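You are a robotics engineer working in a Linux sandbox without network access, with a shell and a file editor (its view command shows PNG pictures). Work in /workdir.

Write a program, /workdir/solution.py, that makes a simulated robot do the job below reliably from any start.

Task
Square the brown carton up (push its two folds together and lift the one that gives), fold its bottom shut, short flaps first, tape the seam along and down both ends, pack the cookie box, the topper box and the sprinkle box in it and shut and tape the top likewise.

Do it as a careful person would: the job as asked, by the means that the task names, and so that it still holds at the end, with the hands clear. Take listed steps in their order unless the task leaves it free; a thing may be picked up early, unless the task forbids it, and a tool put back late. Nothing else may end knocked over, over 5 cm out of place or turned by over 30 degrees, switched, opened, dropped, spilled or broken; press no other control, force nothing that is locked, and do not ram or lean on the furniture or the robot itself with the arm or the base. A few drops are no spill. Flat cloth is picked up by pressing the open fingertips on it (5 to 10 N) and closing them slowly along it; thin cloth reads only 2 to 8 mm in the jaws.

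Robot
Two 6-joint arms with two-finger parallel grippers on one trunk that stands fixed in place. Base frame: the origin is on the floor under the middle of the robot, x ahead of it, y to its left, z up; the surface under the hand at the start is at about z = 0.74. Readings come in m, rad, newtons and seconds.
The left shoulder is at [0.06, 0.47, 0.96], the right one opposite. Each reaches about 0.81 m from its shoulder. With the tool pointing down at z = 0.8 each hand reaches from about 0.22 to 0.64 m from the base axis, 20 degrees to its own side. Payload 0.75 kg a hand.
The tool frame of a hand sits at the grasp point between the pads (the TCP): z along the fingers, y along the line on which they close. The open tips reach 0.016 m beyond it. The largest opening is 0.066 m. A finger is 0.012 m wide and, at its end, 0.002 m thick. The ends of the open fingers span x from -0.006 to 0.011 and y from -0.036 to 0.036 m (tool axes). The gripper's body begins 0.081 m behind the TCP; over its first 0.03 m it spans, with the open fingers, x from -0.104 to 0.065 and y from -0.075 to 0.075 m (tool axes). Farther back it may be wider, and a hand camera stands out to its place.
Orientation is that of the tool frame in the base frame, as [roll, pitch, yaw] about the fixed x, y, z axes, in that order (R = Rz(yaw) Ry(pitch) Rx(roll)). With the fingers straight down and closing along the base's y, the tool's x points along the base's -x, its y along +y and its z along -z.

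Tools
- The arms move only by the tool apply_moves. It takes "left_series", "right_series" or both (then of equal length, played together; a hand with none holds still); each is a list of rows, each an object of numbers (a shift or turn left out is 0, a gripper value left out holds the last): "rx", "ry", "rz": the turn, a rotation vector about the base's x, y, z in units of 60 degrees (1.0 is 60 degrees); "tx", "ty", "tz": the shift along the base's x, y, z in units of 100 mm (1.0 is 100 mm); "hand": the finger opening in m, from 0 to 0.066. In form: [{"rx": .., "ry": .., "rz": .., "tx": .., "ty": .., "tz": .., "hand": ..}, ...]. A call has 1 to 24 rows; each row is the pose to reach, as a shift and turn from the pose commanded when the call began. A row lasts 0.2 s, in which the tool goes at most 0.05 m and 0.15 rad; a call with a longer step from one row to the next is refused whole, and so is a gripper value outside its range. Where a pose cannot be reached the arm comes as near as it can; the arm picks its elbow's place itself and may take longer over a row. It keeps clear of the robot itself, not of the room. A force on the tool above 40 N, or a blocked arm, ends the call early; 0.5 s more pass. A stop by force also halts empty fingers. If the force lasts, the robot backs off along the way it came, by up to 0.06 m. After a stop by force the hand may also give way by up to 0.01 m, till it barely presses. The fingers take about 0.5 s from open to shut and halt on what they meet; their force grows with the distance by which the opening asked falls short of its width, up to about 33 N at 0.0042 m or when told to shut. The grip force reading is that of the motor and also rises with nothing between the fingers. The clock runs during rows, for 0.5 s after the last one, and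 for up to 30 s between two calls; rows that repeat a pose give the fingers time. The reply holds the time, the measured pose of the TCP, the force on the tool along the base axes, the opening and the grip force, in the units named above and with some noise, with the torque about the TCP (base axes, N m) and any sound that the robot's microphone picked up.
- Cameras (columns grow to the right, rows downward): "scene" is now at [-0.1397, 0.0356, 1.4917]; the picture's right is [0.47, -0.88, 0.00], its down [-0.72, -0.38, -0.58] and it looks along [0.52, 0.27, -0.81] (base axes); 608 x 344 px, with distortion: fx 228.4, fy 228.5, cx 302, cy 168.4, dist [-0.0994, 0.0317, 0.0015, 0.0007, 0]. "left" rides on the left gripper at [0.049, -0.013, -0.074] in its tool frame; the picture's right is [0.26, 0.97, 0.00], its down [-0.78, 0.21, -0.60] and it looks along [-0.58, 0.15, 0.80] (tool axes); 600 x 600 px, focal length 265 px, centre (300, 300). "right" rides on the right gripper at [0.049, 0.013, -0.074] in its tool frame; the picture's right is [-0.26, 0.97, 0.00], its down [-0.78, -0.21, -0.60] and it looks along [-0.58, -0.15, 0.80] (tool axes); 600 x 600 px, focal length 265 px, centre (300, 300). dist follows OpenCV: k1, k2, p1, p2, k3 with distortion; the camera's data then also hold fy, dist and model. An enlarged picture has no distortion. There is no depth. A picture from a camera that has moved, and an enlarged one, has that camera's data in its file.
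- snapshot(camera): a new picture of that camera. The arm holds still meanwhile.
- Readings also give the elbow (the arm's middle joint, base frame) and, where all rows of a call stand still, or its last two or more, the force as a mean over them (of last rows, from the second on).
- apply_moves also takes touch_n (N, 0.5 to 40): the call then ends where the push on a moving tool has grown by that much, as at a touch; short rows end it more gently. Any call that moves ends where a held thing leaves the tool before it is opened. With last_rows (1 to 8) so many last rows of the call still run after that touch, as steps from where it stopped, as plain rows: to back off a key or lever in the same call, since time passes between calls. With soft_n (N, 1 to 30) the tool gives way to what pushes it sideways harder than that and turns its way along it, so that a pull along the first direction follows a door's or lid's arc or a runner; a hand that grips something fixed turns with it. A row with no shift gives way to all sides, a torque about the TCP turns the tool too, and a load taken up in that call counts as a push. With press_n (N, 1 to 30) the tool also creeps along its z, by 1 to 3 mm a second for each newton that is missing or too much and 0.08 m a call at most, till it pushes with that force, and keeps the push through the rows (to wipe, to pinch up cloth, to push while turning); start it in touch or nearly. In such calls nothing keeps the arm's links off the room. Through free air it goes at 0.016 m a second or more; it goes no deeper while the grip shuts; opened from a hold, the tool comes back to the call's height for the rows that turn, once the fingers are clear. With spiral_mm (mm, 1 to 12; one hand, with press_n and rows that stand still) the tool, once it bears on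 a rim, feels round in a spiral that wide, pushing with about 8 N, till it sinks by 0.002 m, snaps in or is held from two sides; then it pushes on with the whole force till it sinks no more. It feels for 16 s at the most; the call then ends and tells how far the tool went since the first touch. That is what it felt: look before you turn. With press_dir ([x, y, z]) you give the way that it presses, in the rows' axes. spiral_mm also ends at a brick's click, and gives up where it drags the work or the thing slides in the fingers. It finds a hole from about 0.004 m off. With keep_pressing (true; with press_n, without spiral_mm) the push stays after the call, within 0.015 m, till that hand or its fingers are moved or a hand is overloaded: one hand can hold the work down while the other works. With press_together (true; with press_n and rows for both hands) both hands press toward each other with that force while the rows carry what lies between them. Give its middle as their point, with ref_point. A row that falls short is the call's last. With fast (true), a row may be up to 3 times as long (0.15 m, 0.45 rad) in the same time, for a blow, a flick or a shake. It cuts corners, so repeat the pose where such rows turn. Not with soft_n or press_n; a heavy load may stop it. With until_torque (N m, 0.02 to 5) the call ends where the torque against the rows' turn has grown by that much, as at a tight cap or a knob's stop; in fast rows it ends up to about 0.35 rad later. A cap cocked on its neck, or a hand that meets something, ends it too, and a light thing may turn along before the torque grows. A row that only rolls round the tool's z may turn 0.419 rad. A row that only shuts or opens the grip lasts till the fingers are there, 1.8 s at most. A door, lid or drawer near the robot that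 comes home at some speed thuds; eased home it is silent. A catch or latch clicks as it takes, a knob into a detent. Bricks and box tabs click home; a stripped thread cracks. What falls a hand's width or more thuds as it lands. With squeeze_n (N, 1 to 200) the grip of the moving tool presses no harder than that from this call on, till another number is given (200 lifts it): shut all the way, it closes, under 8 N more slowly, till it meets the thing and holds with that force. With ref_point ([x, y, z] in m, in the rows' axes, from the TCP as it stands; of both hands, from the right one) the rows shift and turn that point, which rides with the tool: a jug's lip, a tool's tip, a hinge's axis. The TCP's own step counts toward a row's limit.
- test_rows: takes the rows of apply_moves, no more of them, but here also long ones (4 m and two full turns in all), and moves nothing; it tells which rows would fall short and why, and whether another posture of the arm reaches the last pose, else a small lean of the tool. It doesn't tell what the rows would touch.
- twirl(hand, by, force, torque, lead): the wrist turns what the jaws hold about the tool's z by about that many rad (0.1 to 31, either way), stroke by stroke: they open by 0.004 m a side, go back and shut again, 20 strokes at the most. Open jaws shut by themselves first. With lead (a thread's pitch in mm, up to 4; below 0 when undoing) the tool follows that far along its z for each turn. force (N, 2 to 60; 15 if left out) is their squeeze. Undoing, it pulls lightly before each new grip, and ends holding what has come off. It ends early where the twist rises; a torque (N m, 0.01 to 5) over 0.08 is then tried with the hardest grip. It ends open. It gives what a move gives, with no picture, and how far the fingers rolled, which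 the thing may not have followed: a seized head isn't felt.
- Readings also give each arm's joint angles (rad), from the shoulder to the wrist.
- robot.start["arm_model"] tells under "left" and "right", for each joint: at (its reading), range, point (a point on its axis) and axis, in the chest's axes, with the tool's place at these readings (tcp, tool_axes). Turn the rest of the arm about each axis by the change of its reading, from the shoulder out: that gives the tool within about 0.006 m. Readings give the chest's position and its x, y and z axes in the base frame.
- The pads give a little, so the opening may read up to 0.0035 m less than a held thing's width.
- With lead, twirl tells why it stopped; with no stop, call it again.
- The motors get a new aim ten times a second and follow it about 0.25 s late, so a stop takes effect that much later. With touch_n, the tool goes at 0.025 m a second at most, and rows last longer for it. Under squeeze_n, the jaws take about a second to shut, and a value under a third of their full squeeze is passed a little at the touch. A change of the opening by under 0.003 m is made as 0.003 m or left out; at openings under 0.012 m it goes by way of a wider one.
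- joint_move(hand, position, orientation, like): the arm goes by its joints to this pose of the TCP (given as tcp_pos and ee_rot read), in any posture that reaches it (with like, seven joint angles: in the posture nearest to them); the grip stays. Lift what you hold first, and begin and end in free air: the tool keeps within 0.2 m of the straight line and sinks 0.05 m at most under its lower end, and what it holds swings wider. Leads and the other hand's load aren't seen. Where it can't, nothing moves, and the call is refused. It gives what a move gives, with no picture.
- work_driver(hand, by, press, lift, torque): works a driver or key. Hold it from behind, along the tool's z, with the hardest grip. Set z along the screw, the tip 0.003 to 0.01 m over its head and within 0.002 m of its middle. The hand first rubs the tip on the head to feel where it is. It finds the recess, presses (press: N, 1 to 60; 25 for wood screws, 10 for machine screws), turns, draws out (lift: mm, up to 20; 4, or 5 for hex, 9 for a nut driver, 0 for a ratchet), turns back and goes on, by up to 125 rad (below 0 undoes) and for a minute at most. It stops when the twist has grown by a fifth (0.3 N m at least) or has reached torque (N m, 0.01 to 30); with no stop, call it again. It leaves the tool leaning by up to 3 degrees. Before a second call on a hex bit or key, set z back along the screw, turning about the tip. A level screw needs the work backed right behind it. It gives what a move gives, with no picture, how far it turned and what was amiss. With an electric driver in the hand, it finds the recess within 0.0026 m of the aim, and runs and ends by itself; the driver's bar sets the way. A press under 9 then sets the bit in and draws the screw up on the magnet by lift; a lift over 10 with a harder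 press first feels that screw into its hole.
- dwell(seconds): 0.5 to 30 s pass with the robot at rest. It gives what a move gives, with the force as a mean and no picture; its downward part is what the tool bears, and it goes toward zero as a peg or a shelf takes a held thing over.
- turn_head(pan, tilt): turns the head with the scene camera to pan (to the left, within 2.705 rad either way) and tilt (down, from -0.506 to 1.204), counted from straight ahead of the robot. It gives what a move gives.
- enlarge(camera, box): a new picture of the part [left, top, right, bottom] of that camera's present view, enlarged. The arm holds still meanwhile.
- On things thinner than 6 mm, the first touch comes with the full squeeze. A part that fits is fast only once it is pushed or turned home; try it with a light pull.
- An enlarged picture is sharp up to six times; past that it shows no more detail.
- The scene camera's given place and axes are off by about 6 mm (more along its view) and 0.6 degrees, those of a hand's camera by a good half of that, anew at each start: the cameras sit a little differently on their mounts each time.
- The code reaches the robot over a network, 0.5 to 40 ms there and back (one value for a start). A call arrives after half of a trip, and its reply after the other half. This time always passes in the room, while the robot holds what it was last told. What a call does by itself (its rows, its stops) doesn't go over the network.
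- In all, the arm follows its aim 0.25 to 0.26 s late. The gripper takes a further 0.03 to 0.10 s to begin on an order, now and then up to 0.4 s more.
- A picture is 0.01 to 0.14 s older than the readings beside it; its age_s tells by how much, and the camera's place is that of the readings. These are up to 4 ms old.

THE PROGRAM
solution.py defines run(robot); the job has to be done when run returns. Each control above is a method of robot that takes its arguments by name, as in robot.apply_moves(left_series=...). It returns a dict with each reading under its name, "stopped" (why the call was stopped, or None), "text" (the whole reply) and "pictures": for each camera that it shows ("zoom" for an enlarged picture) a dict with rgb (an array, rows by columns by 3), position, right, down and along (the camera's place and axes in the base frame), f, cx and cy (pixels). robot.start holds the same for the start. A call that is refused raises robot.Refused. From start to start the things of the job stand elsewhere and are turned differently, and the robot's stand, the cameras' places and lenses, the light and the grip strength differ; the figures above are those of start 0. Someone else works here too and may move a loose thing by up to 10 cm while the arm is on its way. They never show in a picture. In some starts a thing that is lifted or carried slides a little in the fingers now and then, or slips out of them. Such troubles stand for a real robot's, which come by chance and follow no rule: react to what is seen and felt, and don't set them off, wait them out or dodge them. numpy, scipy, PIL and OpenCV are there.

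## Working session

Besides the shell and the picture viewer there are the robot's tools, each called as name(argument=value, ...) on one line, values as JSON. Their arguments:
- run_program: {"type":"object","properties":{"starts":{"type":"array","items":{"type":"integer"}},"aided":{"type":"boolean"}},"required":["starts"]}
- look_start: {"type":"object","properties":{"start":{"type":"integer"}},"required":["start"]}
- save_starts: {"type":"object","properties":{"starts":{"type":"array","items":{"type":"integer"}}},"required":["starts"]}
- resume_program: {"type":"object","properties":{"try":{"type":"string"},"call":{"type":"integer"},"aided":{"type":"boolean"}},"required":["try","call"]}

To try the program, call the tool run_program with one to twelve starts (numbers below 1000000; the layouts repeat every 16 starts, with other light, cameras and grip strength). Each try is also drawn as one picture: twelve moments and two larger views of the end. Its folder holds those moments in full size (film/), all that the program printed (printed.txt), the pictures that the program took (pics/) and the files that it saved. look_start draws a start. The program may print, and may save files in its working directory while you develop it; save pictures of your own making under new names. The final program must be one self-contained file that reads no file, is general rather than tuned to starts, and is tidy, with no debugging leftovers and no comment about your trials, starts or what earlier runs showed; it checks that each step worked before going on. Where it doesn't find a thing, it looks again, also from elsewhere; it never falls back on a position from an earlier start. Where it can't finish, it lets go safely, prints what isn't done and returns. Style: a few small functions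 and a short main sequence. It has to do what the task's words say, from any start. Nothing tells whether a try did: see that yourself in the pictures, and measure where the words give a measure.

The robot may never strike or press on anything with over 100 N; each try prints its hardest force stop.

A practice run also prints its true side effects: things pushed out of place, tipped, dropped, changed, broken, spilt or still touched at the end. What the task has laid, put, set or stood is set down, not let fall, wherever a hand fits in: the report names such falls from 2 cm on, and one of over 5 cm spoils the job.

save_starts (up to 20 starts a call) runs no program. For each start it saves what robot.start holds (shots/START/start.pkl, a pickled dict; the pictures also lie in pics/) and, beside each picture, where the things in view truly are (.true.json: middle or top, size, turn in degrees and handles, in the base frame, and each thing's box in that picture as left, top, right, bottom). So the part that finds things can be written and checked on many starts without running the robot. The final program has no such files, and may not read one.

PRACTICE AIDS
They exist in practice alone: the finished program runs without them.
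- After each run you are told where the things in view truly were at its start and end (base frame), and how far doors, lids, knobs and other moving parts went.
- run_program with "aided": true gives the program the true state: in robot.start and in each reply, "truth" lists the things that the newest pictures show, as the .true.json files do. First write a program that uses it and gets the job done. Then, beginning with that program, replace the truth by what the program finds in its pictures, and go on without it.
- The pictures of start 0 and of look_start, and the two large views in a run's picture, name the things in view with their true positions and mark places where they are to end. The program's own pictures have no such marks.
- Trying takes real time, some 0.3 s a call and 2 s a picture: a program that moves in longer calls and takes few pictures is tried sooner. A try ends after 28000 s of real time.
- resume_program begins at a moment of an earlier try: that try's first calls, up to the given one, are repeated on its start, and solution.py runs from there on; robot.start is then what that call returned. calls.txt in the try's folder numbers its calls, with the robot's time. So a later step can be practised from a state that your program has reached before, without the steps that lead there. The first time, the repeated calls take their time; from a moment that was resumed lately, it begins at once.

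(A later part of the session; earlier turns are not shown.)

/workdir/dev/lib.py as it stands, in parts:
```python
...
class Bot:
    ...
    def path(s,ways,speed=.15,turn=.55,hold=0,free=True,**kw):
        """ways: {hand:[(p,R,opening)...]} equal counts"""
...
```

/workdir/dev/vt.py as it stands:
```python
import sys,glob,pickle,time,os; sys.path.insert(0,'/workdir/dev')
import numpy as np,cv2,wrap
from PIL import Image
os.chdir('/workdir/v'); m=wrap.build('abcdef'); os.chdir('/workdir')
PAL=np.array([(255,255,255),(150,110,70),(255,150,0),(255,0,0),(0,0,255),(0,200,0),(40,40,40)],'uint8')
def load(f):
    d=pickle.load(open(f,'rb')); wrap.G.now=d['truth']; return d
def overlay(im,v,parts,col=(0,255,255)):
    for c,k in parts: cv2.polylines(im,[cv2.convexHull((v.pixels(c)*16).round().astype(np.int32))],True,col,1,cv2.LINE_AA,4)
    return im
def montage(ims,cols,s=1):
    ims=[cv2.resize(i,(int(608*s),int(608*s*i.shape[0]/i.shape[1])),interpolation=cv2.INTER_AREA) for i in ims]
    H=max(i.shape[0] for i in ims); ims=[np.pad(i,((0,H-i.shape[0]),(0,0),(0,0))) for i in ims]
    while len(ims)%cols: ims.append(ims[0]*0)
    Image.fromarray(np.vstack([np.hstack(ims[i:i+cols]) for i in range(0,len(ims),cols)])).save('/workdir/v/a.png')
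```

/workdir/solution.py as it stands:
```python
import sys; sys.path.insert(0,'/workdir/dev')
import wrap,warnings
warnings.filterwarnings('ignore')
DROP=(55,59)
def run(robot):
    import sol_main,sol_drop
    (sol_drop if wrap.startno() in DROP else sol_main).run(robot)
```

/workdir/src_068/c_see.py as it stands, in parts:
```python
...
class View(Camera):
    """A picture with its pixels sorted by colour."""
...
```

```bash
cd /workdir; f(){ sed -E 's/\b(Bb|fb|lb|rb|Bw|lw|rw|fw|Bt|ft|lt|rt)(8[89]|9[012]) //g' | cut -c1-${1:-170}; }; echo 39; grep -n 'sprink' runs/069_start39/log.txt | head -8 | f; for s in 44 47 46 22; do echo == $s; grep -B4 -A3 '^Trouble' runs/069_start$s/log.txt | grep -v 'trouble:' | f 200; done
```

```text
39
7: see[17] sprink [628 -52]125 q0.86 err[-9 -2]2.4
24: see[46] sprink [528 -155]113 q0.91 err[-6 -5]-0.9
32: see[52] sprink [550 -147]85 q0.88 err[-5 -8]0.5
146:== sprinkle call 256 t=437 rt=1403
149: see[258] sprink [555 -136]89 q0.96 err[-7 -8]-0.7
152: see[264] sprink [325 -208]96 q0.89 err[-8 -3]-3.3
153: see[266] sprink@right [326 -207]99 q0.84 err[-9 -1]-0.5
155:Trouble: a finger meets the top of the sprinkle box
== 44
 see[348] roller err[4 5] 3 -5 q0.78
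[348] felt top [-90 62 80] true[-93 5 62] cant[0 0] lag[4 -6 -3] sh[-6 3 -3]+0 Tq0.00 w21.8 c[2 -8 0]-1 g[-40 -5 3] 
  !! 350 None {'right hand out of reach, approached as far as the arm can': "row 6 (row 6: the arm would meet the robot's body; short by 0.006 m and 0.0 rad)"}
  !! 353 None {'right hand out of reach, approached as far as the arm can': "row 1 (row 1: the arm would meet the robot's body; short by 0.025 m and 0.035 rad)"}
Trouble: a hand does not reach its place
  !! 354 None {'heard': 'snap'}
  !! 355 stopped in row 22 (right hand): the held thing left the tool; the commanded pose is now the measured one {}
Trouble: stopped in row 22 (right hand): the held thing left the tool; the commanded pose is now the measured one
 see[362] carton top shut [508 -46] -42 skew0 fl-45,-45 q0.95
[362 608s] top shut: 
--
 see[392] roller err[2 8] 2 2 q0.75
[392] felt top [-90 62 80] true[-81 7 61] cant[4 -1] lag[3 -5 -3] sh[0 0 -4]+0 Tq-0.09 w21.8 c[0 -7 0]-1 g[-41 -5 -11] 
  !! 394 None {'right hand out of reach, approached as far as the arm can': "row 6 (row 6: the arm would meet the robot's body; short by 0.008 m and 0.0 rad)"}
  !! 397 None {'right hand out of reach, approached as far as the arm can': "row 1 (row 1: the arm would meet the robot's body; short by 0.019 m and 0.035 rad)"}
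Trouble: a hand does not reach its place
 see[410] carton top shut [510 -44] -41 skew-0 fl-45,-45 q0.95
[410 701s] top shut: 
--
[445] cut [-125 10 32] true[-134 -2 2] cant[4 3] lag[7 2 2] sh[-2 7 -4]+2 Tq0.47 w22.0 c[0 -8 0]-0 g[-49 -10 -10] 
[446] cut [-119 10 32] true[-134 -3 2] cant[4 3] lag[12 3 2] sh[-2 7 -4]+2 Tq0.55 w22.0 c[0 -8 0]-0 g[-49 -10 -9] 
  !! 447 None {'heard': 'snap'}
  !! 449 stopped in row 1 (right hand): the held thing left the tool; the commanded pose is now the measured one {}
Trouble: stopped in row 1 (right hand): the held thing left the tool; the commanded pose is now the measured one
 see[458] carton top shut [508 -43] -41 skew-0 fl-45,-45 q0.96
[458 774s] top shut: 
== 47
 see[176] gun [501 -342]-0 q0.79 err[14 -4]-4.4
[179 294s] end gripped: c=[384 7 864] y-27 t0 r[1 1 2]w22 
[180 299s] hung: lb94 rb94 c=[384 8 864] y-27 t0 r[-1 2 4]w22 
  !! 181 stopped in row 18 (right hand): the held thing left the tool; the commanded pose is now the measured one {}
Trouble: stopped in row 18 (right hand): the held thing left the tool; the commanded pose is now the measured one
 see[187] gun [449 -323]-29B q0.92 err[2 4]0.9
[190 318s] end gripped: lb94 rb94 c=[384 7 864] y-27 t0 r[3 1 2]w22 
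--
 see[368] roller err[-1 4] 1 3 q0.73
[368] felt top [-90 62 80] true[-98 1 62] cant[5 -1] lag[3 -5 -3] sh[-4 -8 -2]+0 Tq-0.14 w21.8 c[3 -8 0]-0 g[-45 -1 -9] 
  !! 370 None {'right hand out of reach, approached as far as the arm can': "row 6 (row 6: the arm would meet the robot's body; short by 0.004 m and 0.0 rad)"}
  !! 373 None {'right hand out of reach, approached as far as the arm can': "row 1 (row 1: the arm would meet the robot's body; short by 0.02 m and 0.035 rad)"}
Trouble: a hand does not reach its place
  !! 374 None {'heard': 'snap'}
 see[386] carton top shut [500 -34] -39 skew0 fl-45,-45 q0.93
== 46
[224 386s] upright: Bt-45 ft-51 rt1 c=[351 15 790] y-19 t0 
 see[227] cookie@left [333 471]127 q0.77 err[-6 -3]-0.3
 see[227] cookie@left [333 471]-53 q0.77 err[-6 -3]-0.2
[230 393s] astride: Bt-45 ft-51 c=[352 16 790] y-19 t0 l[0 -1 -8]w66 coo[2.1 -8.9 35.5] 
Trouble: a finger meets the top of the cookie box
 see[237] carton upright [353 18] -19 skew-0 fl-45,-49 q0.97 err[2 2]-0.2
[237 400s] upright: Bt-45 ft-51 rt1 c=[351 15 790] y-19 t0 
== 22
 see[46] cookie [616 393]40 q0.84 err[-10 4]-1.4
 see[46] sprink [591 -214]139 q0.83 err[-7 -5]0.8
[51 78s] edge: Bw178 lw2 c=[412 68 748] y-33 t90 l[-3 0 2]w0 r[-1 -3 0]w0 up 8.4 10.2 out -0.1 -3.5
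[52 81s] opened 35: Bw173 lw7 c=[421 81 788] y-0 t90 l[-5 -6 3]w0 r[-13 10 0]w0 spread 15.6
Trouble: the carton did not open
 see[60] flat [416 69]-1 q0.99 err[6 0]1.4
 see[60] cookie [616 393]40 q0.79 err[-10 4]-1.4
```

```bash
cd /workdir; for s in 22 24 44 46 47 42 34 49 39 29; do echo == $s $(grep -c 'gun gripped' runs/069_start$s/log.txt); grep -E 'see\[0\]|\] tape ' runs/069_start$s/log.txt | sed -E 's/ +see\[([0-9]+)\] tape(@right)? /\1/' | awk '{ if (NF>8) {m=99; for(i=1;i<=NF;i++){v=$i; gsub(/.*\[|\]/,"",v); if(v+0<m)m=v+0}; printf "seam%d ",m} else {printf "%s ",$0; if (++k%2==0) printf "| "} } END {print ""}'; done
```

```text
== 22 2

== 24 8

== 44 4

== 46 2

== 47 3

== 42 4

== 34 2

== 49 4

== 39 1

== 29 1
```

```bash
cd /workdir; for s in 22 24 44 46 47 42 34 49 39 29; do echo == $s $(grep -E '^ see.* tape' runs/069_start$s/log.txt | python3 -c "
import sys,re
t=open('runs/069_start$s/log.txt').read()
for m in re.finditer(r'see\[(\d+)\] tape(?:@\w+)? \[([^\]]*)\]',t):
    v=list(map(int,m.group(2).split())); print(('seam%d'%min(v) if len(v)>8 else v),end=' ')
" | sed 's/, /,/g'); done; grep -n 'tape' runs/069_start49/log.txt | head -5
```

```text
== 22 [9,9,9,9] seam14 [12,11,12,11] [11,11,11,11] seam14 [11,10,10,11]
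== 24 [9,8,9,10] seam14 [0,0,-1,0] [8,9,9,10] seam14 [-1,0,-1,1] [8,9,9,9] seam14 [-2,0,0,-1] [8,9,9,10] seam14 [1,0,-2,-1] [11,11,11,11] seam14 [12,12,8,0] [12,11,12,11] seam14 [12,12,2,0] [12,12,11,12] seam14 [12,12,1,1] [11,11,11,12] seam14 [12,12,4,1]
== 44 [11,11,11,12] seam15 [9,9,9,9] [13,12,12,12] seam15 [10,10,10,10]
== 46 [12,12,11,12] seam15 [14,13,13,12] [12,12,12,13] seam16 [11,11,11,11]
== 47 [10,10,10,11] seam15 [12,11,11,11] [12,12,12,12] seam16 [12,12,11,12]
== 42 [11,11,11,12] seam16 [12,12,11,-1] [11,11,11,12] seam16 [11,11,9,-1] [11,11,12,12] seam16 [11,12,10,10] [13,13,12,12] seam16 [10,10,10,10]
== 34 [12,12,12,12] seam16 [12,11,11,10] [14,13,13,14] seam16 [11,11,11,11]
== 49 [12,12,12,12] seam0 [13,13,12,10] [12,12,12,12] seam0 [15,15,14,15] [13,13,13,13] seam15 [15,14,14,15] [14,14,14,14] seam16 [11,10,10,10]
== 39 [10,10,10,10] seam14 [11,9,10,10]
== 29 [11,11,11,14] seam16 [17,17,17,17]
56:== tape call 93 t=170 rt=458
90: see[172] tape@right [12 12 12 12]
91: see[172] tape@right [0 3 16 17 16 16 16 16 16 17 17 17 17 16 16 16 16 17 16 15 15 16 16 17]
92: see[172] tape@right [13 13 12 10]
113: see[216] tape@right [12 12 12 12]
```

```bash
cd /workdir; f(){ sed -E 's/\b(Bb|fb|lb|rb|Bw|lw|rw|fw|Bt|ft|lt|rt)(8[89]|9[012]) //g' | cut -c1-${1:-170}; }; echo 24; sed -n '/== tape call/,/== gun call/p' runs/069_start24/log.txt | awk '/near top/{p=1} p' | head -22 | f; echo ...; sed -n '/== tape2 call/,$p' runs/069_start24/log.txt | awk '/near top/{p=1} p' | head -14 | f; echo 42; sed -n '/== tape call/,/== gun call/p' runs/069_start42/log.txt | awk '/near top/{p=1} p' | head -14 | f; echo 49;  sed -n '/== tape call/,/== gun call/p' runs/069_start49/log.txt | sed -n '18,32p' | f
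```

```text
24
[143] near top [-127 62 8] true[-129 6 47] cant[1 -4] lag[0 5 15] sh[-2 -17 11]+4 Tq0.14 w21.8 c[7 -1 0]-0 rip g[-41 -2 -10] 
  !! 145 None {'heard': 'snap'}
 see[152] roller err[2 -2] 4 7 q0.77
[152] felt top [-90 62 80] true[-88 7 55] cant[11 -1] lag[3 0 -1] sh[-2 -17 -13]+0 Tq-0.65 w22.4 c[5 -1 0]-0 g[-37 4 -10] 
  !! 160 None {'heard': 'snap, rip'}
[160] bear [-125 28 80] true[-126 0 8] cant[3 -1] lag[-2 0 1] sh[-12 -18 -13]+0 Tq0.57 w22.3 c[6 -1 0]-0 snap, rip g[-37 0 -8] 
[161] near edge [-125 56 80] true[-119 -8 17] cant[2 0] lag[-9 3 6] sh[-10 -18 -13]-0 Tq0.72 w24.0 c[6 -1 0]-0 g[-35 -5 -7] 
[163] bear [-125 28 80] true[-118 -6 -13] cant[2 0] lag[-11 3 7] sh[-10 -18 -13]-0 Tq0.62 w24.0 c[7 -2 0]-0 g[-35 -5 -8] 
[164] bear [-125 28 80] true[-119 -7 -14] cant[1 0] lag[-2 3 6] sh[1 -18 -13]+3 Tq0.64 w24.1 c[7 -2 0]-0 g[-35 -6 -7] 
[165] bear [-125 4 80] true[-117 -4 -35] cant[1 0] lag[-2 1 2] sh[3 -18 -13]+3 Tq0.66 w24.5 c[7 -2 0]-0 g[-35 -7 -7] 
[167] cut [-137 10 32] true[-145 -5 -26] cant[1 -3] lag[-3 1 2] sh[5 -18 -13]+1 Tq0.28 w24.7 c[7 -2 0]-0 g[-37 -10 -8] 
[168] cut [-131 10 32] true[-144 -6 -24] cant[1 -2] lag[1 1 0] sh[5 -18 -13]+1 Tq0.35 w24.5 c[7 -2 0]-0 g[-38 -10 -8] 
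[169] cut [-125 10 32] true[-142 -7 -22] cant[1 -2] lag[5 1 -2] sh[5 -18 -13]+1 Tq0.40 w24.5 c[7 -2 0]-0 g[-38 -9 -7] 
[170] cut [-119 10 32] true[-142 -8 -20] cant[1 -2] lag[10 0 -3] sh[5 -18 -13]+1 Tq0.50 w24.5 c[7 -2 0]-0 g[-38 -10 -7] 
[171] cut [-113 10 32] true[-139 -8 -18] cant[2 -2] lag[14 -1 -5] sh[5 -18 -13]+1 Tq0.49 w24.5 c[7 -2 0]-0 g[-38 -9 -7] 
  !! 172 None {'heard': 'snap'}
 see[180] carton bottom shut [409 3] -27 skew2 fl0,-0 q0.98 err[-4 0]-0.0
[180 289s] bottom shut: lb94 c=[413 4 864] y-27 t0 
 see[184] tape@right [9 8 9 10]
 see[184] tape@right [20 16 16 15 15 15 15 15 16 15 15 15 15 15 15 15 15 14 14 14 15 15 15 15]
 see[184] tape@right [0 0 -1 0]
 see[185] carton bottom shut [409 4] -28 skew3 fl0,-0 q0.98 err[-4 0]-0.3
...
[503] near top [-127 62 8] true[-133 -11 50] cant[1 -1] lag[0 4 11] sh[-6 -15 10]+0 Tq0.14 w21.8 c[8 -2 0]-0 rip g[-43 -3 -7] 
  !! 508 None {'heard': 'snap'}
 see[512] roller err[5 0] 2 3 q0.76
[512] felt top [-90 62 80] true[-93 -1 62] cant[8 -1] lag[3 -4 -1] sh[-6 -15 1]+0 Tq-0.09 w21.8 c[4 -2 0]-0 g[-38 0 -6] 
[520] bear [-125 28 80] true[-124 -1 29] cant[1 0] lag[-3 -3 -6] sh[-12 -9 1]+0 Tq0.57 w22.4 c[4 -2 0]-0 rip g[-38 -1 -4] 
[521] near edge [-125 56 80] true[-119 -10 33] cant[-1 1] lag[-11 1 2] sh[-9 -9 1]-3 Tq0.74 w24.3 c[4 -2 0]-0 g[-38 -7 -3] 
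  !! 523 None {'heard': 'snap, rip'}
[523] bear [-125 28 80] true[-118 -7 3] cant[-1 1] lag[-13 0 2] sh[-9 -9 1]-3 Tq0.65 w24.5 c[5 -3 0]-0 snap, rip g[-38 -8 -4] 
[524] bear [-125 28 80] true[-117 -10 3] cant[-1 1] lag[-2 1 0] sh[4 -9 1]+0 Tq0.70 w24.8 c[5 -3 0]-0 g[-37 -9 -3] 
[525] bear [-125 4 74] true[-113 -6 -18] cant[-1 0] lag[-7 0 -5] sh[6 -9 1]+1 Tq0.68 w25.7 c[5 -3 0]-0 rip g[-37 -10 -3] 
[527] cut [-137 10 32] true[-158 -7 -14] cant[3 0] lag[14 5 3] sh[13 -9 1]-0 Tq0.68 w25.3 c[5 -3 0]-0 g[-38 -13 -5] 
  !! 528 None {'heard': 'snap'}
 see[536] carton top shut [503 -47] -43 skew0 fl-45,-45 q0.97
[536 858s] top shut: 
42
[156] near top [-127 62 8] true[-130 -7 46] cant[1 2] lag[0 7 15] sh[-4 -14 9]+6 Tq0.16 w21.8 c[3 -6 0]-0 g[-43 -3 -5] 
  !! 158 None {'heard': 'snap'}
 see[164] roller err[9 4] 5 -1 q0.82
[164] felt top [-90 62 80] true[-89 -11 58] cant[3 0] lag[3 2 -1] sh[-4 -14 -7]+0 Tq-0.67 w22.1 c[3 -5 0]-0 g[-41 6 -3] 
  !! 170 None {'heard': 'snap, rip'}
[172] bear [-125 28 80] true[-124 -6 15] cant[0 1] lag[-3 2 1] sh[-8 0 -7]+0 Tq0.66 w22.4 c[3 -4 0]-0 g[-42 2 -1] 
[173] near edge [-125 56 80] true[-120 -2 30] cant[-1 0] lag[-8 0 1] sh[-6 0 -7]+2 Tq0.79 w23.8 c[3 -4 0]-0 g[-41 -4 -1] 
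[175] bear [-125 28 80] true[-120 -4 -4] cant[-1 1] lag[-9 3 7] sh[-6 0 -7]+2 Tq0.75 w23.8 c[4 -5 0]-0 g[-40 -4 -2] 
[176] bear [-125 28 80] true[-120 -4 -4] cant[0 1] lag[0 4 6] sh[3 0 -7]+3 Tq0.71 w23.8 c[4 -5 0]-0 g[-39 -4 -2] 
[177] bear [-125 4 80] true[-120 1 -21] cant[0 0] lag[0 0 -2] sh[3 0 -7]+4 Tq0.60 w23.8 c[4 -5 0]-0 g[-40 -5 -1] 
[179] cut [-137 10 32] true[-135 -8 -14] cant[2 3] lag[-10 3 1] sh[4 0 -7]-0 Tq0.23 w24.1 c[4 -5 0]-0 g[-41 -9 -3] 
[180] cut [-131 10 32] true[-135 -6 -14] cant[2 3] lag[-5 4 1] sh[4 0 -7]-0 Tq0.31 w23.8 c[4 -5 0]-0 g[-41 -8 -3] 
[181] cut [-125 10 32] true[-135 -6 -13] cant[3 2] lag[1 2 0] sh[4 0 -7]-0 Tq0.37 w23.8 c[4 -5 0]-0 g[-41 -8 -3] 
[182] cut [-119 10 32] true[-132 -4 -10] cant[3 2] lag[4 2 -3] sh[4 0 -7]-0 Tq0.44 w23.8 c[4 -5 0]-0 g[-41 -8 -3] 
49
[132] bear [30 62 0] true[37 -3 62] cant[-1 0] lag[-11 5 0] sh[-4 -9 3]+5 Tq0.11 w21.8 c[3 -3 0]0 rip g[-51 1 -7] 
[133] bear [-3 62 0] true[4 -3 62] cant[-1 0] lag[-11 4 0] sh[-4 -9 3]+5 Tq0.13 w21.8 c[3 -3 0]0 rip g[-49 1 -7] 
[135] bear [-30 62 8] true[-25 -3 61] cant[-1 0] lag[-7 5 1] sh[-4 -9 3]+4 Tq-0.03 w21.8 c[3 -3 0]0 rip g[-50 1 -6] 
[136] bear [-60 62 8] true[-56 -3 61] cant[-1 0] lag[-6 6 0] sh[-4 -9 3]+5 Tq-0.03 w21.8 c[3 -3 0]0 rip g[-50 1 -6] 
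[137] bear [-90 62 8] true[-88 3 61] cant[0 0] lag[-3 2 0] sh[-4 -9 3]+6 Tq0.08 w21.8 c[3 -3 0]0 rip g[-49 0 -6] 
[138] near top [-127 62 8] true[-128 -2 53] cant[0 1] lag[0 2 8] sh[-4 -9 3]+2 Tq0.17 w21.8 c[3 -3 0]0 g[-49 -1 -5] 
 see[145] roller err[4 5] 3 2 q0.79
[145] felt top [-90 62 80] true[-93 -1 60] cant[5 0] lag[1 0 -2] sh[-4 -9 -5]+0 Tq-0.47 w21.8 c[1 -3 0]0 g[-48 4 -5] 
  !! 151 None {'heard': 'snap, rip'}
[153] bear [-125 28 80] true[-126 2 28] cant[0 0] lag[-1 -1 -5] sh[-6 -6 -5]+0 Tq0.71 w21.8 c[1 -3 0]0 g[-48 3 -4] 
[154] near edge [-125 56 80] true[-112 -3 58] cant[-1 0] lag[-15 0 -8] sh[-5 -6 -5]-1 Tq-0.04 w22.1 c[1 -3 0]0 rip g[-49 3 -2] 
[156] bear [-125 28 80] true[-126 -4 21] cant[0 1] lag[-1 0 2] sh[-5 -6 -5]-1 Tq0.64 w21.8 c[1 -3 0]0 rip g[-49 3 -2] 
[157] bear [-125 4 80] true[-126 -2 7] cant[-1 0] lag[0 -2 -7] sh[-4 -6 -5]+0 Tq0.43 w21.8 c[1 -3 0]0 rip g[-48 2 -3] 
  !! 159 None {'heard': 'snap'}
[159] cut [-137 10 32] true[-130 -5 1] cant[0 1] lag[-8 2 2] sh[-4 -6 -5]-2 Tq0.57 w21.8 c[1 -3 0]0 snap g[-49 0 -4] 
```

```bash
cd /workdir; cat > /tmp/t.py <<'E'
import re,glob,pickle,numpy as np
for d in sorted(glob.glob('runs/069_start*')+glob.glob('runs/066_start*')):
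    L=open(d+'/log.txt').read().split('\n'); F=0
    for f in sorted(glob.glob(d+'/see/*tape*_z.pkl'))[:6]: F=max(F,pickle.load(open(f,'rb'))['read']['right_finger_force'])
    top='B'; seam=None
    for i,l in enumerate(L):
        if l.startswith('== tape2'): top='T'
        g=lambda l,k:list(map(int,re.search(k+r'\[([^\]]*)\]',l).group(1).split()))
        if 'bear [-60' in l: seam=g(l,'sh'),g(l,'true')[0]+60+g(l,'lag')[0],g(l,' g')
        if 'felt top [-90' in l:
            nx=[x for x in L[i+1:i+8] if ' bear ' in x or 'near edge' in x][:2]
            o=f"{d[5:8]}_{d[14:]} {top} F{F:.0f} "+(f"seam shz{seam[0][2]:3d} ex{seam[1]-seam[0][0]:3d} g{seam[2][:2]}" if seam else ' '*30)+f" feel z{g(l,'true')[2]} shz{g(l,'sh')[2]:3d} {re.search('Tq\S+ w\S+',l).group()} gy{g(l,' g')[1]}"
            for x in nx: o+=f" |{g(x,' (?:bear|edge) ')[1]}>{g(x,'true')[2]} {re.search('Tq\S+ w\S+',x).group()}"
            print(o.replace(', ',',')); seam=None
E
python /tmp/t.py 2>&1 | cut -c1-170
```

```text
/tmp/t.py:12: SyntaxWarning: invalid escape sequence '\S'
  o=f"{d[5:8]}_{d[14:]} {top} F{F:.0f} "+(f"seam shz{seam[0][2]:3d} ex{seam[1]-seam[0][0]:3d} g{seam[2][:2]}" if seam else ' '*30)+f" feel z{g(l,'true')[2]} shz{g(l,'sh')
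/tmp/t.py:13: SyntaxWarning: invalid escape sequence '\S'
  for x in nx: o+=f" |{g(x,' (?:bear|edge) ')[1]}>{g(x,'true')[2]} {re.search('Tq\S+ w\S+',x).group()}"
066_22 B F33 seam shz  6 ex -4 g[-47,-1] feel z62 shz  2 Tq-0.40 w21.7 gy2 |42>43 Tq0.67 w22.0 |45>41 Tq0.81 w22.0
066_22 T F33 seam shz  7 ex  3 g[-44,-6] feel z61 shz  4 Tq-0.28 w21.7 gy2 |42>46 Tq0.57 w22.0 |45>36 Tq0.74 w22.0
066_22 T F33                                feel z61 shz  3 Tq-0.29 w21.7 gy3 |42>42 Tq0.53 w22.0 |45>35 Tq0.69 w22.0
066_24 B F21 seam shz 12 ex -1 g[-41,-2] feel z49 shz-32 Tq-0.72 w24.0 gy9 |42>0 Tq0.62 w22.6 |45>-6 Tq0.57 w23.3
066_24 B F21                                feel z58 shz -6 Tq-0.60 w22.1 gy3 |42>32 Tq0.63 w22.4 |45>26 Tq0.65 w23.0
066_24 T F21 seam shz  8 ex  0 g[-44,-4] feel z62 shz -1 Tq-0.23 w21.8 gy0 |42>39 Tq0.58 w22.6 |45>26 Tq0.62 w23.5
066_24 T F21                                feel z61 shz -2 Tq-0.20 w21.9 gy0 |42>39 Tq0.54 w22.4 |45>30 Tq0.56 w23.1
066_24 T F21                                feel z60 shz -2 Tq-0.25 w21.9 gy0 |42>39 Tq0.51 w22.4 |45>31 Tq0.60 w23.0
066_29 B F27 seam shz  5 ex -4 g[-48,-1] feel z58 shz-14 Tq-0.83 w21.8 gy-2 |42>29 Tq0.74 w21.8 |45>26 Tq0.83 w21.8
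066_29 T F27 seam shz  4 ex -6 g[-50,-3] feel z62 shz -7 Tq-0.43 w21.8 gy-4 |42>55 Tq0.42 w21.8 |45>54 Tq0.14 w21.8
066_29 T F27                                feel z62 shz -8 Tq-0.36 w22.1 gy-5 |42>53 Tq0.31 w21.8 |45>52 Tq0.17 w21.8
066_29 T F27                                feel z62 shz -8 Tq-0.31 w22.1 gy-6 |42>37 Tq0.77 w22.1 |45>38 Tq0.88 w22.1
066_32 B F30 seam shz  5 ex -2 g[-46,-6] feel z61 shz  3 Tq-0.48 w22.0 gy1 |42>47 Tq0.54 w22.0 |45>54 Tq-0.04 w21.8
066_32 B F30                                feel z62 shz  2 Tq-0.44 w22.0 gy2 |42>42 Tq0.64 w22.0 |45>40 Tq0.76 w22.0
066_32 T F30 seam shz  6 ex -1 g[-46,-5] feel z62 shz  3 Tq-0.16 w21.8 gy1 |42>47 Tq0.68 w22.0 |45>40 Tq0.68 w22.0
066_39 B F33 seam shz 15 ex  5 g[-34,-15] feel z61 shz  5 Tq-0.38 w20.5 gy4 |42>48 Tq0.52 w20.5 |45>50 Tq0.26 w20.5
066_39 T F33 seam shz 15 ex  8 g[-36,-15] feel z60 shz  3 Tq-0.30 w20.8 gy5 |42>55 Tq-0.10 w20.8 |42>59 Tq-0.51 w20.8
066_39 T F33                                feel z60 shz  0 Tq-0.29 w20.8 gy5 |42>41 Tq0.61 w21.1 |45>36 Tq0.79 w21.1
066_41 B F27 seam shz  5 ex -1 g[-48,-5] feel z57 shz-11 Tq-0.77 w22.3 gy4 |42>26 Tq0.68 w22.0 |45>22 Tq0.75 w22.1
066_41 T F27 seam shz  4 ex -1 g[-49,-4] feel z62 shz  0 Tq-0.22 w21.9 gy0 |42>46 Tq0.47 w22.0 |45>36 Tq0.72 w22.6
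066_43 B F26 seam shz  8 ex  0 g[-44,-7] feel z58 shz -5 Tq-0.60 w22.0 gy1 |42>36 Tq0.68 w22.0 |45>37 Tq0.63 w22.0
066_43 T F26 seam shz  7 ex  2 g[-46,-6] feel z62 shz -1 Tq-0.23 w22.0 gy0 |42>44 Tq0.67 w22.0 |45>39 Tq0.80 w22.3
066_44 B F30 seam shz  6 ex -2 g[-45,-9] feel z60 shz -4 Tq-0.72 w22.0 gy-4 |42>37 Tq0.77 w22.0 |45>33 Tq0.89 w22.0
066_44 T F30 seam shz  4 ex  2 g[-48,-11] feel z62 shz -1 Tq-0.06 w21.8 gy-4 |42>50 Tq0.43 w22.0 |45>56 Tq-0.20 w21.8
066_44 T F30 seam shz  5 ex  3 g[-47,-11] feel z62 shz  0 Tq-0.11 w21.8 gy-5 |42>50 Tq0.45 w22.0 |45>57 Tq-0.18 w21.8
066_44 T F30 seam shz  5 ex -2 g[-48,-11] feel z62 shz  2 Tq-0.16 w21.8 gy-5 |42>52 Tq0.28 w22.0
066_44 T F30                                feel z61 shz -1 Tq-0.17 w21.8 gy-4 |42>53 Tq0.24 w22.0
069_22 B F33 seam shz  3 ex -2 g[-50,0] feel z60 shz  2 Tq-0.47 w22.0 gy3 |28>34 Tq0.74 w22.0 |56>60 Tq0.06 w22.0
069_22 T F33 seam shz  5 ex  3 g[-47,-3] feel z62 shz  5 Tq-0.22 w21.7 gy3 |28>31 Tq0.67 w22.0 |56>53 Tq0.35 w22.0
069_24 B F21 seam shz 11 ex -1 g[-40,-2] feel z55 shz-13 Tq-0.65 w22.4 gy4 |28>8 Tq0.57 w22.3 |56>17 Tq0.72 w24.0
069_24 B F21                                feel z49 shz-32 Tq-0.73 w24.0 gy11 |28>-8 Tq0.64 w22.4 |56>-1 Tq0.69 w24.0
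069_24 B F21                                feel z56 shz-13 Tq-0.62 w22.4 gy5 |28>11 Tq0.61 w22.6 |56>18 Tq0.69 w24.1
069_24 B F21                                feel z54 shz-18 Tq-0.63 w23.0 gy6 |28>4 Tq0.60 w22.4 |56>13 Tq0.77 w24.1
069_24 T F21 seam shz 10 ex -2 g[-43,-3] feel z62 shz  1 Tq-0.09 w21.8 gy0 |28>29 Tq0.57 w22.4 |56>33 Tq0.74 w24.3
069_24 T F21                                feel z61 shz -2 Tq-0.11 w21.9 gy0 |28>25 Tq0.57 w22.4 |56>33 Tq0.73 w24.5
069_24 T F21                                feel z62 shz -2 Tq-0.13 w21.9 gy1 |28>27 Tq0.60 w22.6 |56>31 Tq0.76 w24.8
069_24 T F21                                feel z61 shz -2 Tq-0.09 w21.9 gy0 |28>27 Tq0.61 w22.4 |56>33 Tq0.73 w24.5
069_29 B F27 seam shz  5 ex -5 g[-47,-11] feel z61 shz -2 Tq-0.73 w21.8 gy-2 |28>20 Tq0.70 w21.8 |56>39 Tq0.88 w22.1
069_34 B F27 seam shz  4 ex -3 g[-49,-2] feel z60 shz -2 Tq-0.32 w21.9 gy-1 |28>30 Tq0.68 w22.1 |56>43 Tq0.79 w22.7
069_34 T F27 seam shz  3 ex -3 g[-49,-3] feel z61 shz -1 Tq-0.16 w21.9 gy-2 |28>30 Tq0.73 w22.2 |56>41 Tq0.77 w23.0
069_39 B F33 seam shz 19 ex  7 g[-31,-16] feel z59 shz  6 Tq-0.46 w19.2 gy6 |28>29 Tq0.73 w19.2 |56>62 Tq0.13 w19.2
069_42 B F21 seam shz  9 ex  0 g[-43,-2] feel z58 shz -7 Tq-0.67 w22.1 gy6 |28>15 Tq0.66 w22.4 |56>30 Tq0.79 w23.8
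069_42 B F21                                feel z56 shz-10 Tq-0.68 w22.4 gy6 |28>12 Tq0.65 w22.1 |56>26 Tq0.74 w23.1
069_42 B F21                                feel z60 shz -4 Tq-0.56 w22.1 gy5 |28>23 Tq0.67 w22.4 |56>35 Tq0.70 w23.1
069_42 T F21 seam shz  9 ex  2 g[-44,-3] feel z61 shz  0 Tq-0.17 w21.8 gy1 |28>28 Tq0.60 w22.1 |56>42 Tq0.69 w23.1
069_44 B F33 seam shz  4 ex -2 g[-48,-7] feel z61 shz -7 Tq-0.80 w22.0 gy-4 |28>24 Tq0.71 w22.0 |56>39 Tq0.86 w22.0
069_44 T F33 seam shz  5 ex  1 g[-48,-8] feel z62 shz -3 Tq0.00 w21.8 gy-5
069_44 T F33                                feel z61 shz -4 Tq-0.09 w21.8 gy-5
069_44 T F33                                feel z62 shz -4 Tq0.04 w21.8 gy-5 |28>32 Tq0.68 w22.0 |56>55 Tq0.13 w22.0
069_46 B F33 seam shz  0 ex  1 g[-53,0] feel z57 shz-12 Tq-0.74 w22.0 gy1 |28>15 Tq0.68 w22.0 |56>44 Tq0.73 w22.0
069_46 T F33 seam shz  9 ex  4 g[-44,-2] feel z62 shz -1 Tq-0.15 w21.8 gy-2 |28>29 Tq0.61 w22.0 |56>44 Tq0.89 w22.4
069_47 B F33 seam shz 14 ex  2 g[-38,-4] feel z59 shz -5 Tq-0.68 w21.6 gy0 |28>20 Tq0.70 w21.6 |56>43 Tq0.79 w21.8
069_47 T F33 seam shz  3 ex -3 g[-50,-5] feel z62 shz -2 Tq-0.14 w21.8 gy-1
069_47 T F33                                feel z61 shz -4 Tq-0.22 w21.8 gy-1 |28>30 Tq0.71 w21.8 |56>45 Tq0.81 w22.3
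069_49 B F33 seam shz  3 ex  2 g[-50,1] feel z60 shz -5 Tq-0.47 w21.8 gy4 |28>28 Tq0.71 w21.8 |56>58 Tq-0.04 w22.1
069_49 T F33 seam shz  2 ex  8 g[-50,-1] feel z59 shz -6 Tq-0.09 w21.8 gy2 |28>31 Tq0.59 w21.8 |56>44 Tq0.72 w22.1
```

```bash
cd /workdir; grep -l test_rows dev/*.py runs/*/solution.py | head; cat dev/dry1.py | head -60; f(){ sed -E 's/\b(Bb|fb|lb|rb|Bw|lw|rw|fw|Bt|ft|lt|rt)(8[89]|9[012]) //g' | cut -c1-${1:-170}; }; sed -n '/== drop0/,$p' runs/069_start55/log.txt | grep -v trouble: | head -20 | f; grep -B6 'see\[176\]' runs/069_start47/log.txt | f
```

```text
dev/lib.py
runs/003_start8/solution.py
runs/052_start11/solution.py
runs/053_start11/solution.py
runs/063_start43/solution.py
from dry import *
def top(b):
    return m.Spot(m.vec(.498,max(-0.045,b.gun_home.c[1]+.21),.79),-44)
def seal(b): W.gap['g']=.022; b.bare=list(m.TAPING); m.seal(b,'x'); W.gap.clear()
cases('splay',m.packing_place,m.splay_long_flaps)
def st(b): b.splay=45; m.shut_top(b)
cases('shut_top',m.packing_place,st)
cases('shut_bottom',m.work_place,m.shut_bottom,.012)
cases('tape',m.work_place,seal,.012)
cases('tape2',top,seal,.007,3)
report()
== drop0 call 48 t=96 rt=239
[55 107s] gun gripped: Bw178 c=[397 -46 748] y-46 t90 r[1 -3 0]w23 
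[56 111s] reared: Bw178 lw2 c=[397 -46 748] y-18 t90 r[-1 4 3]w22 
** 62 dropped 1.79 None home [ 0.543 -0.27 ] 24
== tidy0 call 62 t=124 rt=301
 see[63] gun [633 -216]-25 q0.89 err[1 -4]0.8
[66 133s] end gripped: Bt1 Bw178 lw2 c=[397 -46 748] y-18 t90 r[5 1 4]w22 
  !! 67 stopped in row 15 (right hand): the held thing left the tool; the commanded pose is now the measured one {}
Trouble: stopped in row 15 (right hand): the held thing left the tool; the commanded pose is now the measured one
 see[73] gun [426 -242]-92B q0.85 err[6 5]13.3
 see[73] gun [414 -241]247E q0.91 err[8 -7]-7.6
 see[74] gun [483 -66]79B q0.68 err[-179 14]-176.3
 see[74] gun [429 -61]89 q0.66 err[-169 -39]-165.7
  !! 76 stopped in row 7 (right hand): the force on the tool passed its limit at 45 N (the readings are from after the stop); th {}
Trouble: stopped in row 7 (right hand): the force on the tool passed its limit at 45 N (the readings are from after the stop); the commanded pose is now the measured one
 see[83] gun [420 -61]91 q0.68 err[-171 -39]-165.5
 see[83] gun [421 -61]91 q0.69 err[-171 -38]-165.9
  !! 85 stopped in row 7 (right hand): the force on the tool passed its limit at 46 N (the readings are from after the stop); th {}
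Trouble: stopped in row 7 (right hand): the force on the tool passed its limit at 46 N (the readings are from after the stop); the commanded pose is now the measured one
 see[92] gun [417 -61]91 q0.69 err[-172 -32]-168.3
 see[171] carton bottom shut [381 11] -26 skew3 fl0,0 q0.97 err[-3 3]0.7
[171 279s] bottom shut: lb94 c=[384 8 864] y-27 t0 
 see[175] tape@right [10 10 10 11]
 see[175] tape@right [20 16 17 16 16 16 16 16 16 16 16 15 16 16 16 16 16 16 15 15 15 15 16 16]
 see[175] tape@right [12 11 11 11]
== gun call 175 t=286 rt=974
 see[176] gun [501 -342]-0 q0.79 err[14 -4]-4.4
```

```bash
cd /workdir; cat > /tmp/t.py <<'E'
import sys; sys.path.insert(0,'/workdir/dev')
from vt import *
ims=[]
for f in ['55/see/073','55/see/074','47/see/176']:
    f=glob.glob('runs/069_start'+f+'*')[0]
    d=load(f); v=m.View(d['pic'],d['mount']['scene']); t=d['truth'].get('red tape gun'); print(f,t and (t['centre'],t['yaw'],t.get('tilt')))
    ims+= [d['pic']['rgb'].copy(),PAL[v.colour]]
montage(ims,2,.8)
E
python /tmp/t.py; cat runs/063_start43/solution.py | head -40
```

```text
runs/069_start55/see/073_tidy0_z.pkl ([0.423, -0.235, 0.792], -105.0, 90)
runs/069_start55/see/074_tidy0_z.pkl ([0.423, -0.235, 0.792], -105.0, 90)
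runs/069_start47/see/176_gun_z.pkl ([0.486, -0.339, 0.781], 4.0, 22)
import sys; sys.path.insert(0,'/workdir/dev')
import wrap,re,numpy as np
def run(robot):
    m=wrap.build('abcdefg'); m.note=lambda *a:None
    b=m.Bench(robot); b.park()
    c=m.Spot(m.vec(.503,-.065,.79),-42)
    b.jump('right',m.hanging(c,30),wrist_up=True)
    b.go('right',m.holding_gun(c.at(-.1,0,.1),-42,30),m.holding_gun(c.at(-.14,0,.1),-42,10))
    a=b.arm['right']; out=open('probe.txt','w'); first=True
    for yaw,cy,lean,roll in ((-42,-.065,80,90),(-42,-.065,74,90),(-42,-.065,88,90),(-55,-.065,80,90),(-42,-.065,80,82),(-42,-.065,80,98),(-42,0,80,90)):
        line=[]
        for cx in (.46,.48,.50,.52,.54,.56):
            c=m.Spot(m.vec(cx,cy,.79),yaw); rows=[]; zs=np.linspace(.07,-.045,24); ws=[]
            for z in zs:
                w=m.holding_gun(c.at(-m.OUTSIDE,0,z),yaw+4,90-lean,roll); ws.append(w)
                v=[*(w.p-a.aim.p)*10,*m.rotvec(w.R@a.aim.R.T)/np.radians(60)]
                rows.append(dict(zip(('tx','ty','tz','rx','ry','rz'),map(float,v))))
            r=robot.test_rows(right_series=rows)
            if first: out.write(r['text'][:1500]+'\n'); first=False
            k=re.findall(r'row (\d+)',r['text']); k=min(map(int,k)) if k else 25
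            w=ws[min(k,24)-1]; wr=w.p-m.WRIST*w.R[:,2]
            line.append('%d:z%.0f(w%.0f,%.0f)'%(cx*1000,zs[min(k,24)-1]*1000,wr[0]*1000,wr[2]*1000))
        print(yaw,cy,lean,roll,' '.join(line))
    c=m.Spot(m.vec(.46,-.065,.79),-42)
    b.go('right',m.holding_gun(c.at(-.14,0,.08),-42,10))
    r=robot.apply_moves(right_series=[dict(tz=-.2*k) for k in range(1,6)]); out.write(r['text']+'\n'); print(r['right_tcp_pos'],a.aim.p)
    r=robot.apply_moves(right_series=[dict(tz=0)]*2); out.write(r['text']+'\n'); print(r['right_tcp_pos'])
    r=robot.apply_moves(right_series=[dict(tz=.2*k) for k in range(1,6)]); print(r['right_tcp_pos'])
```

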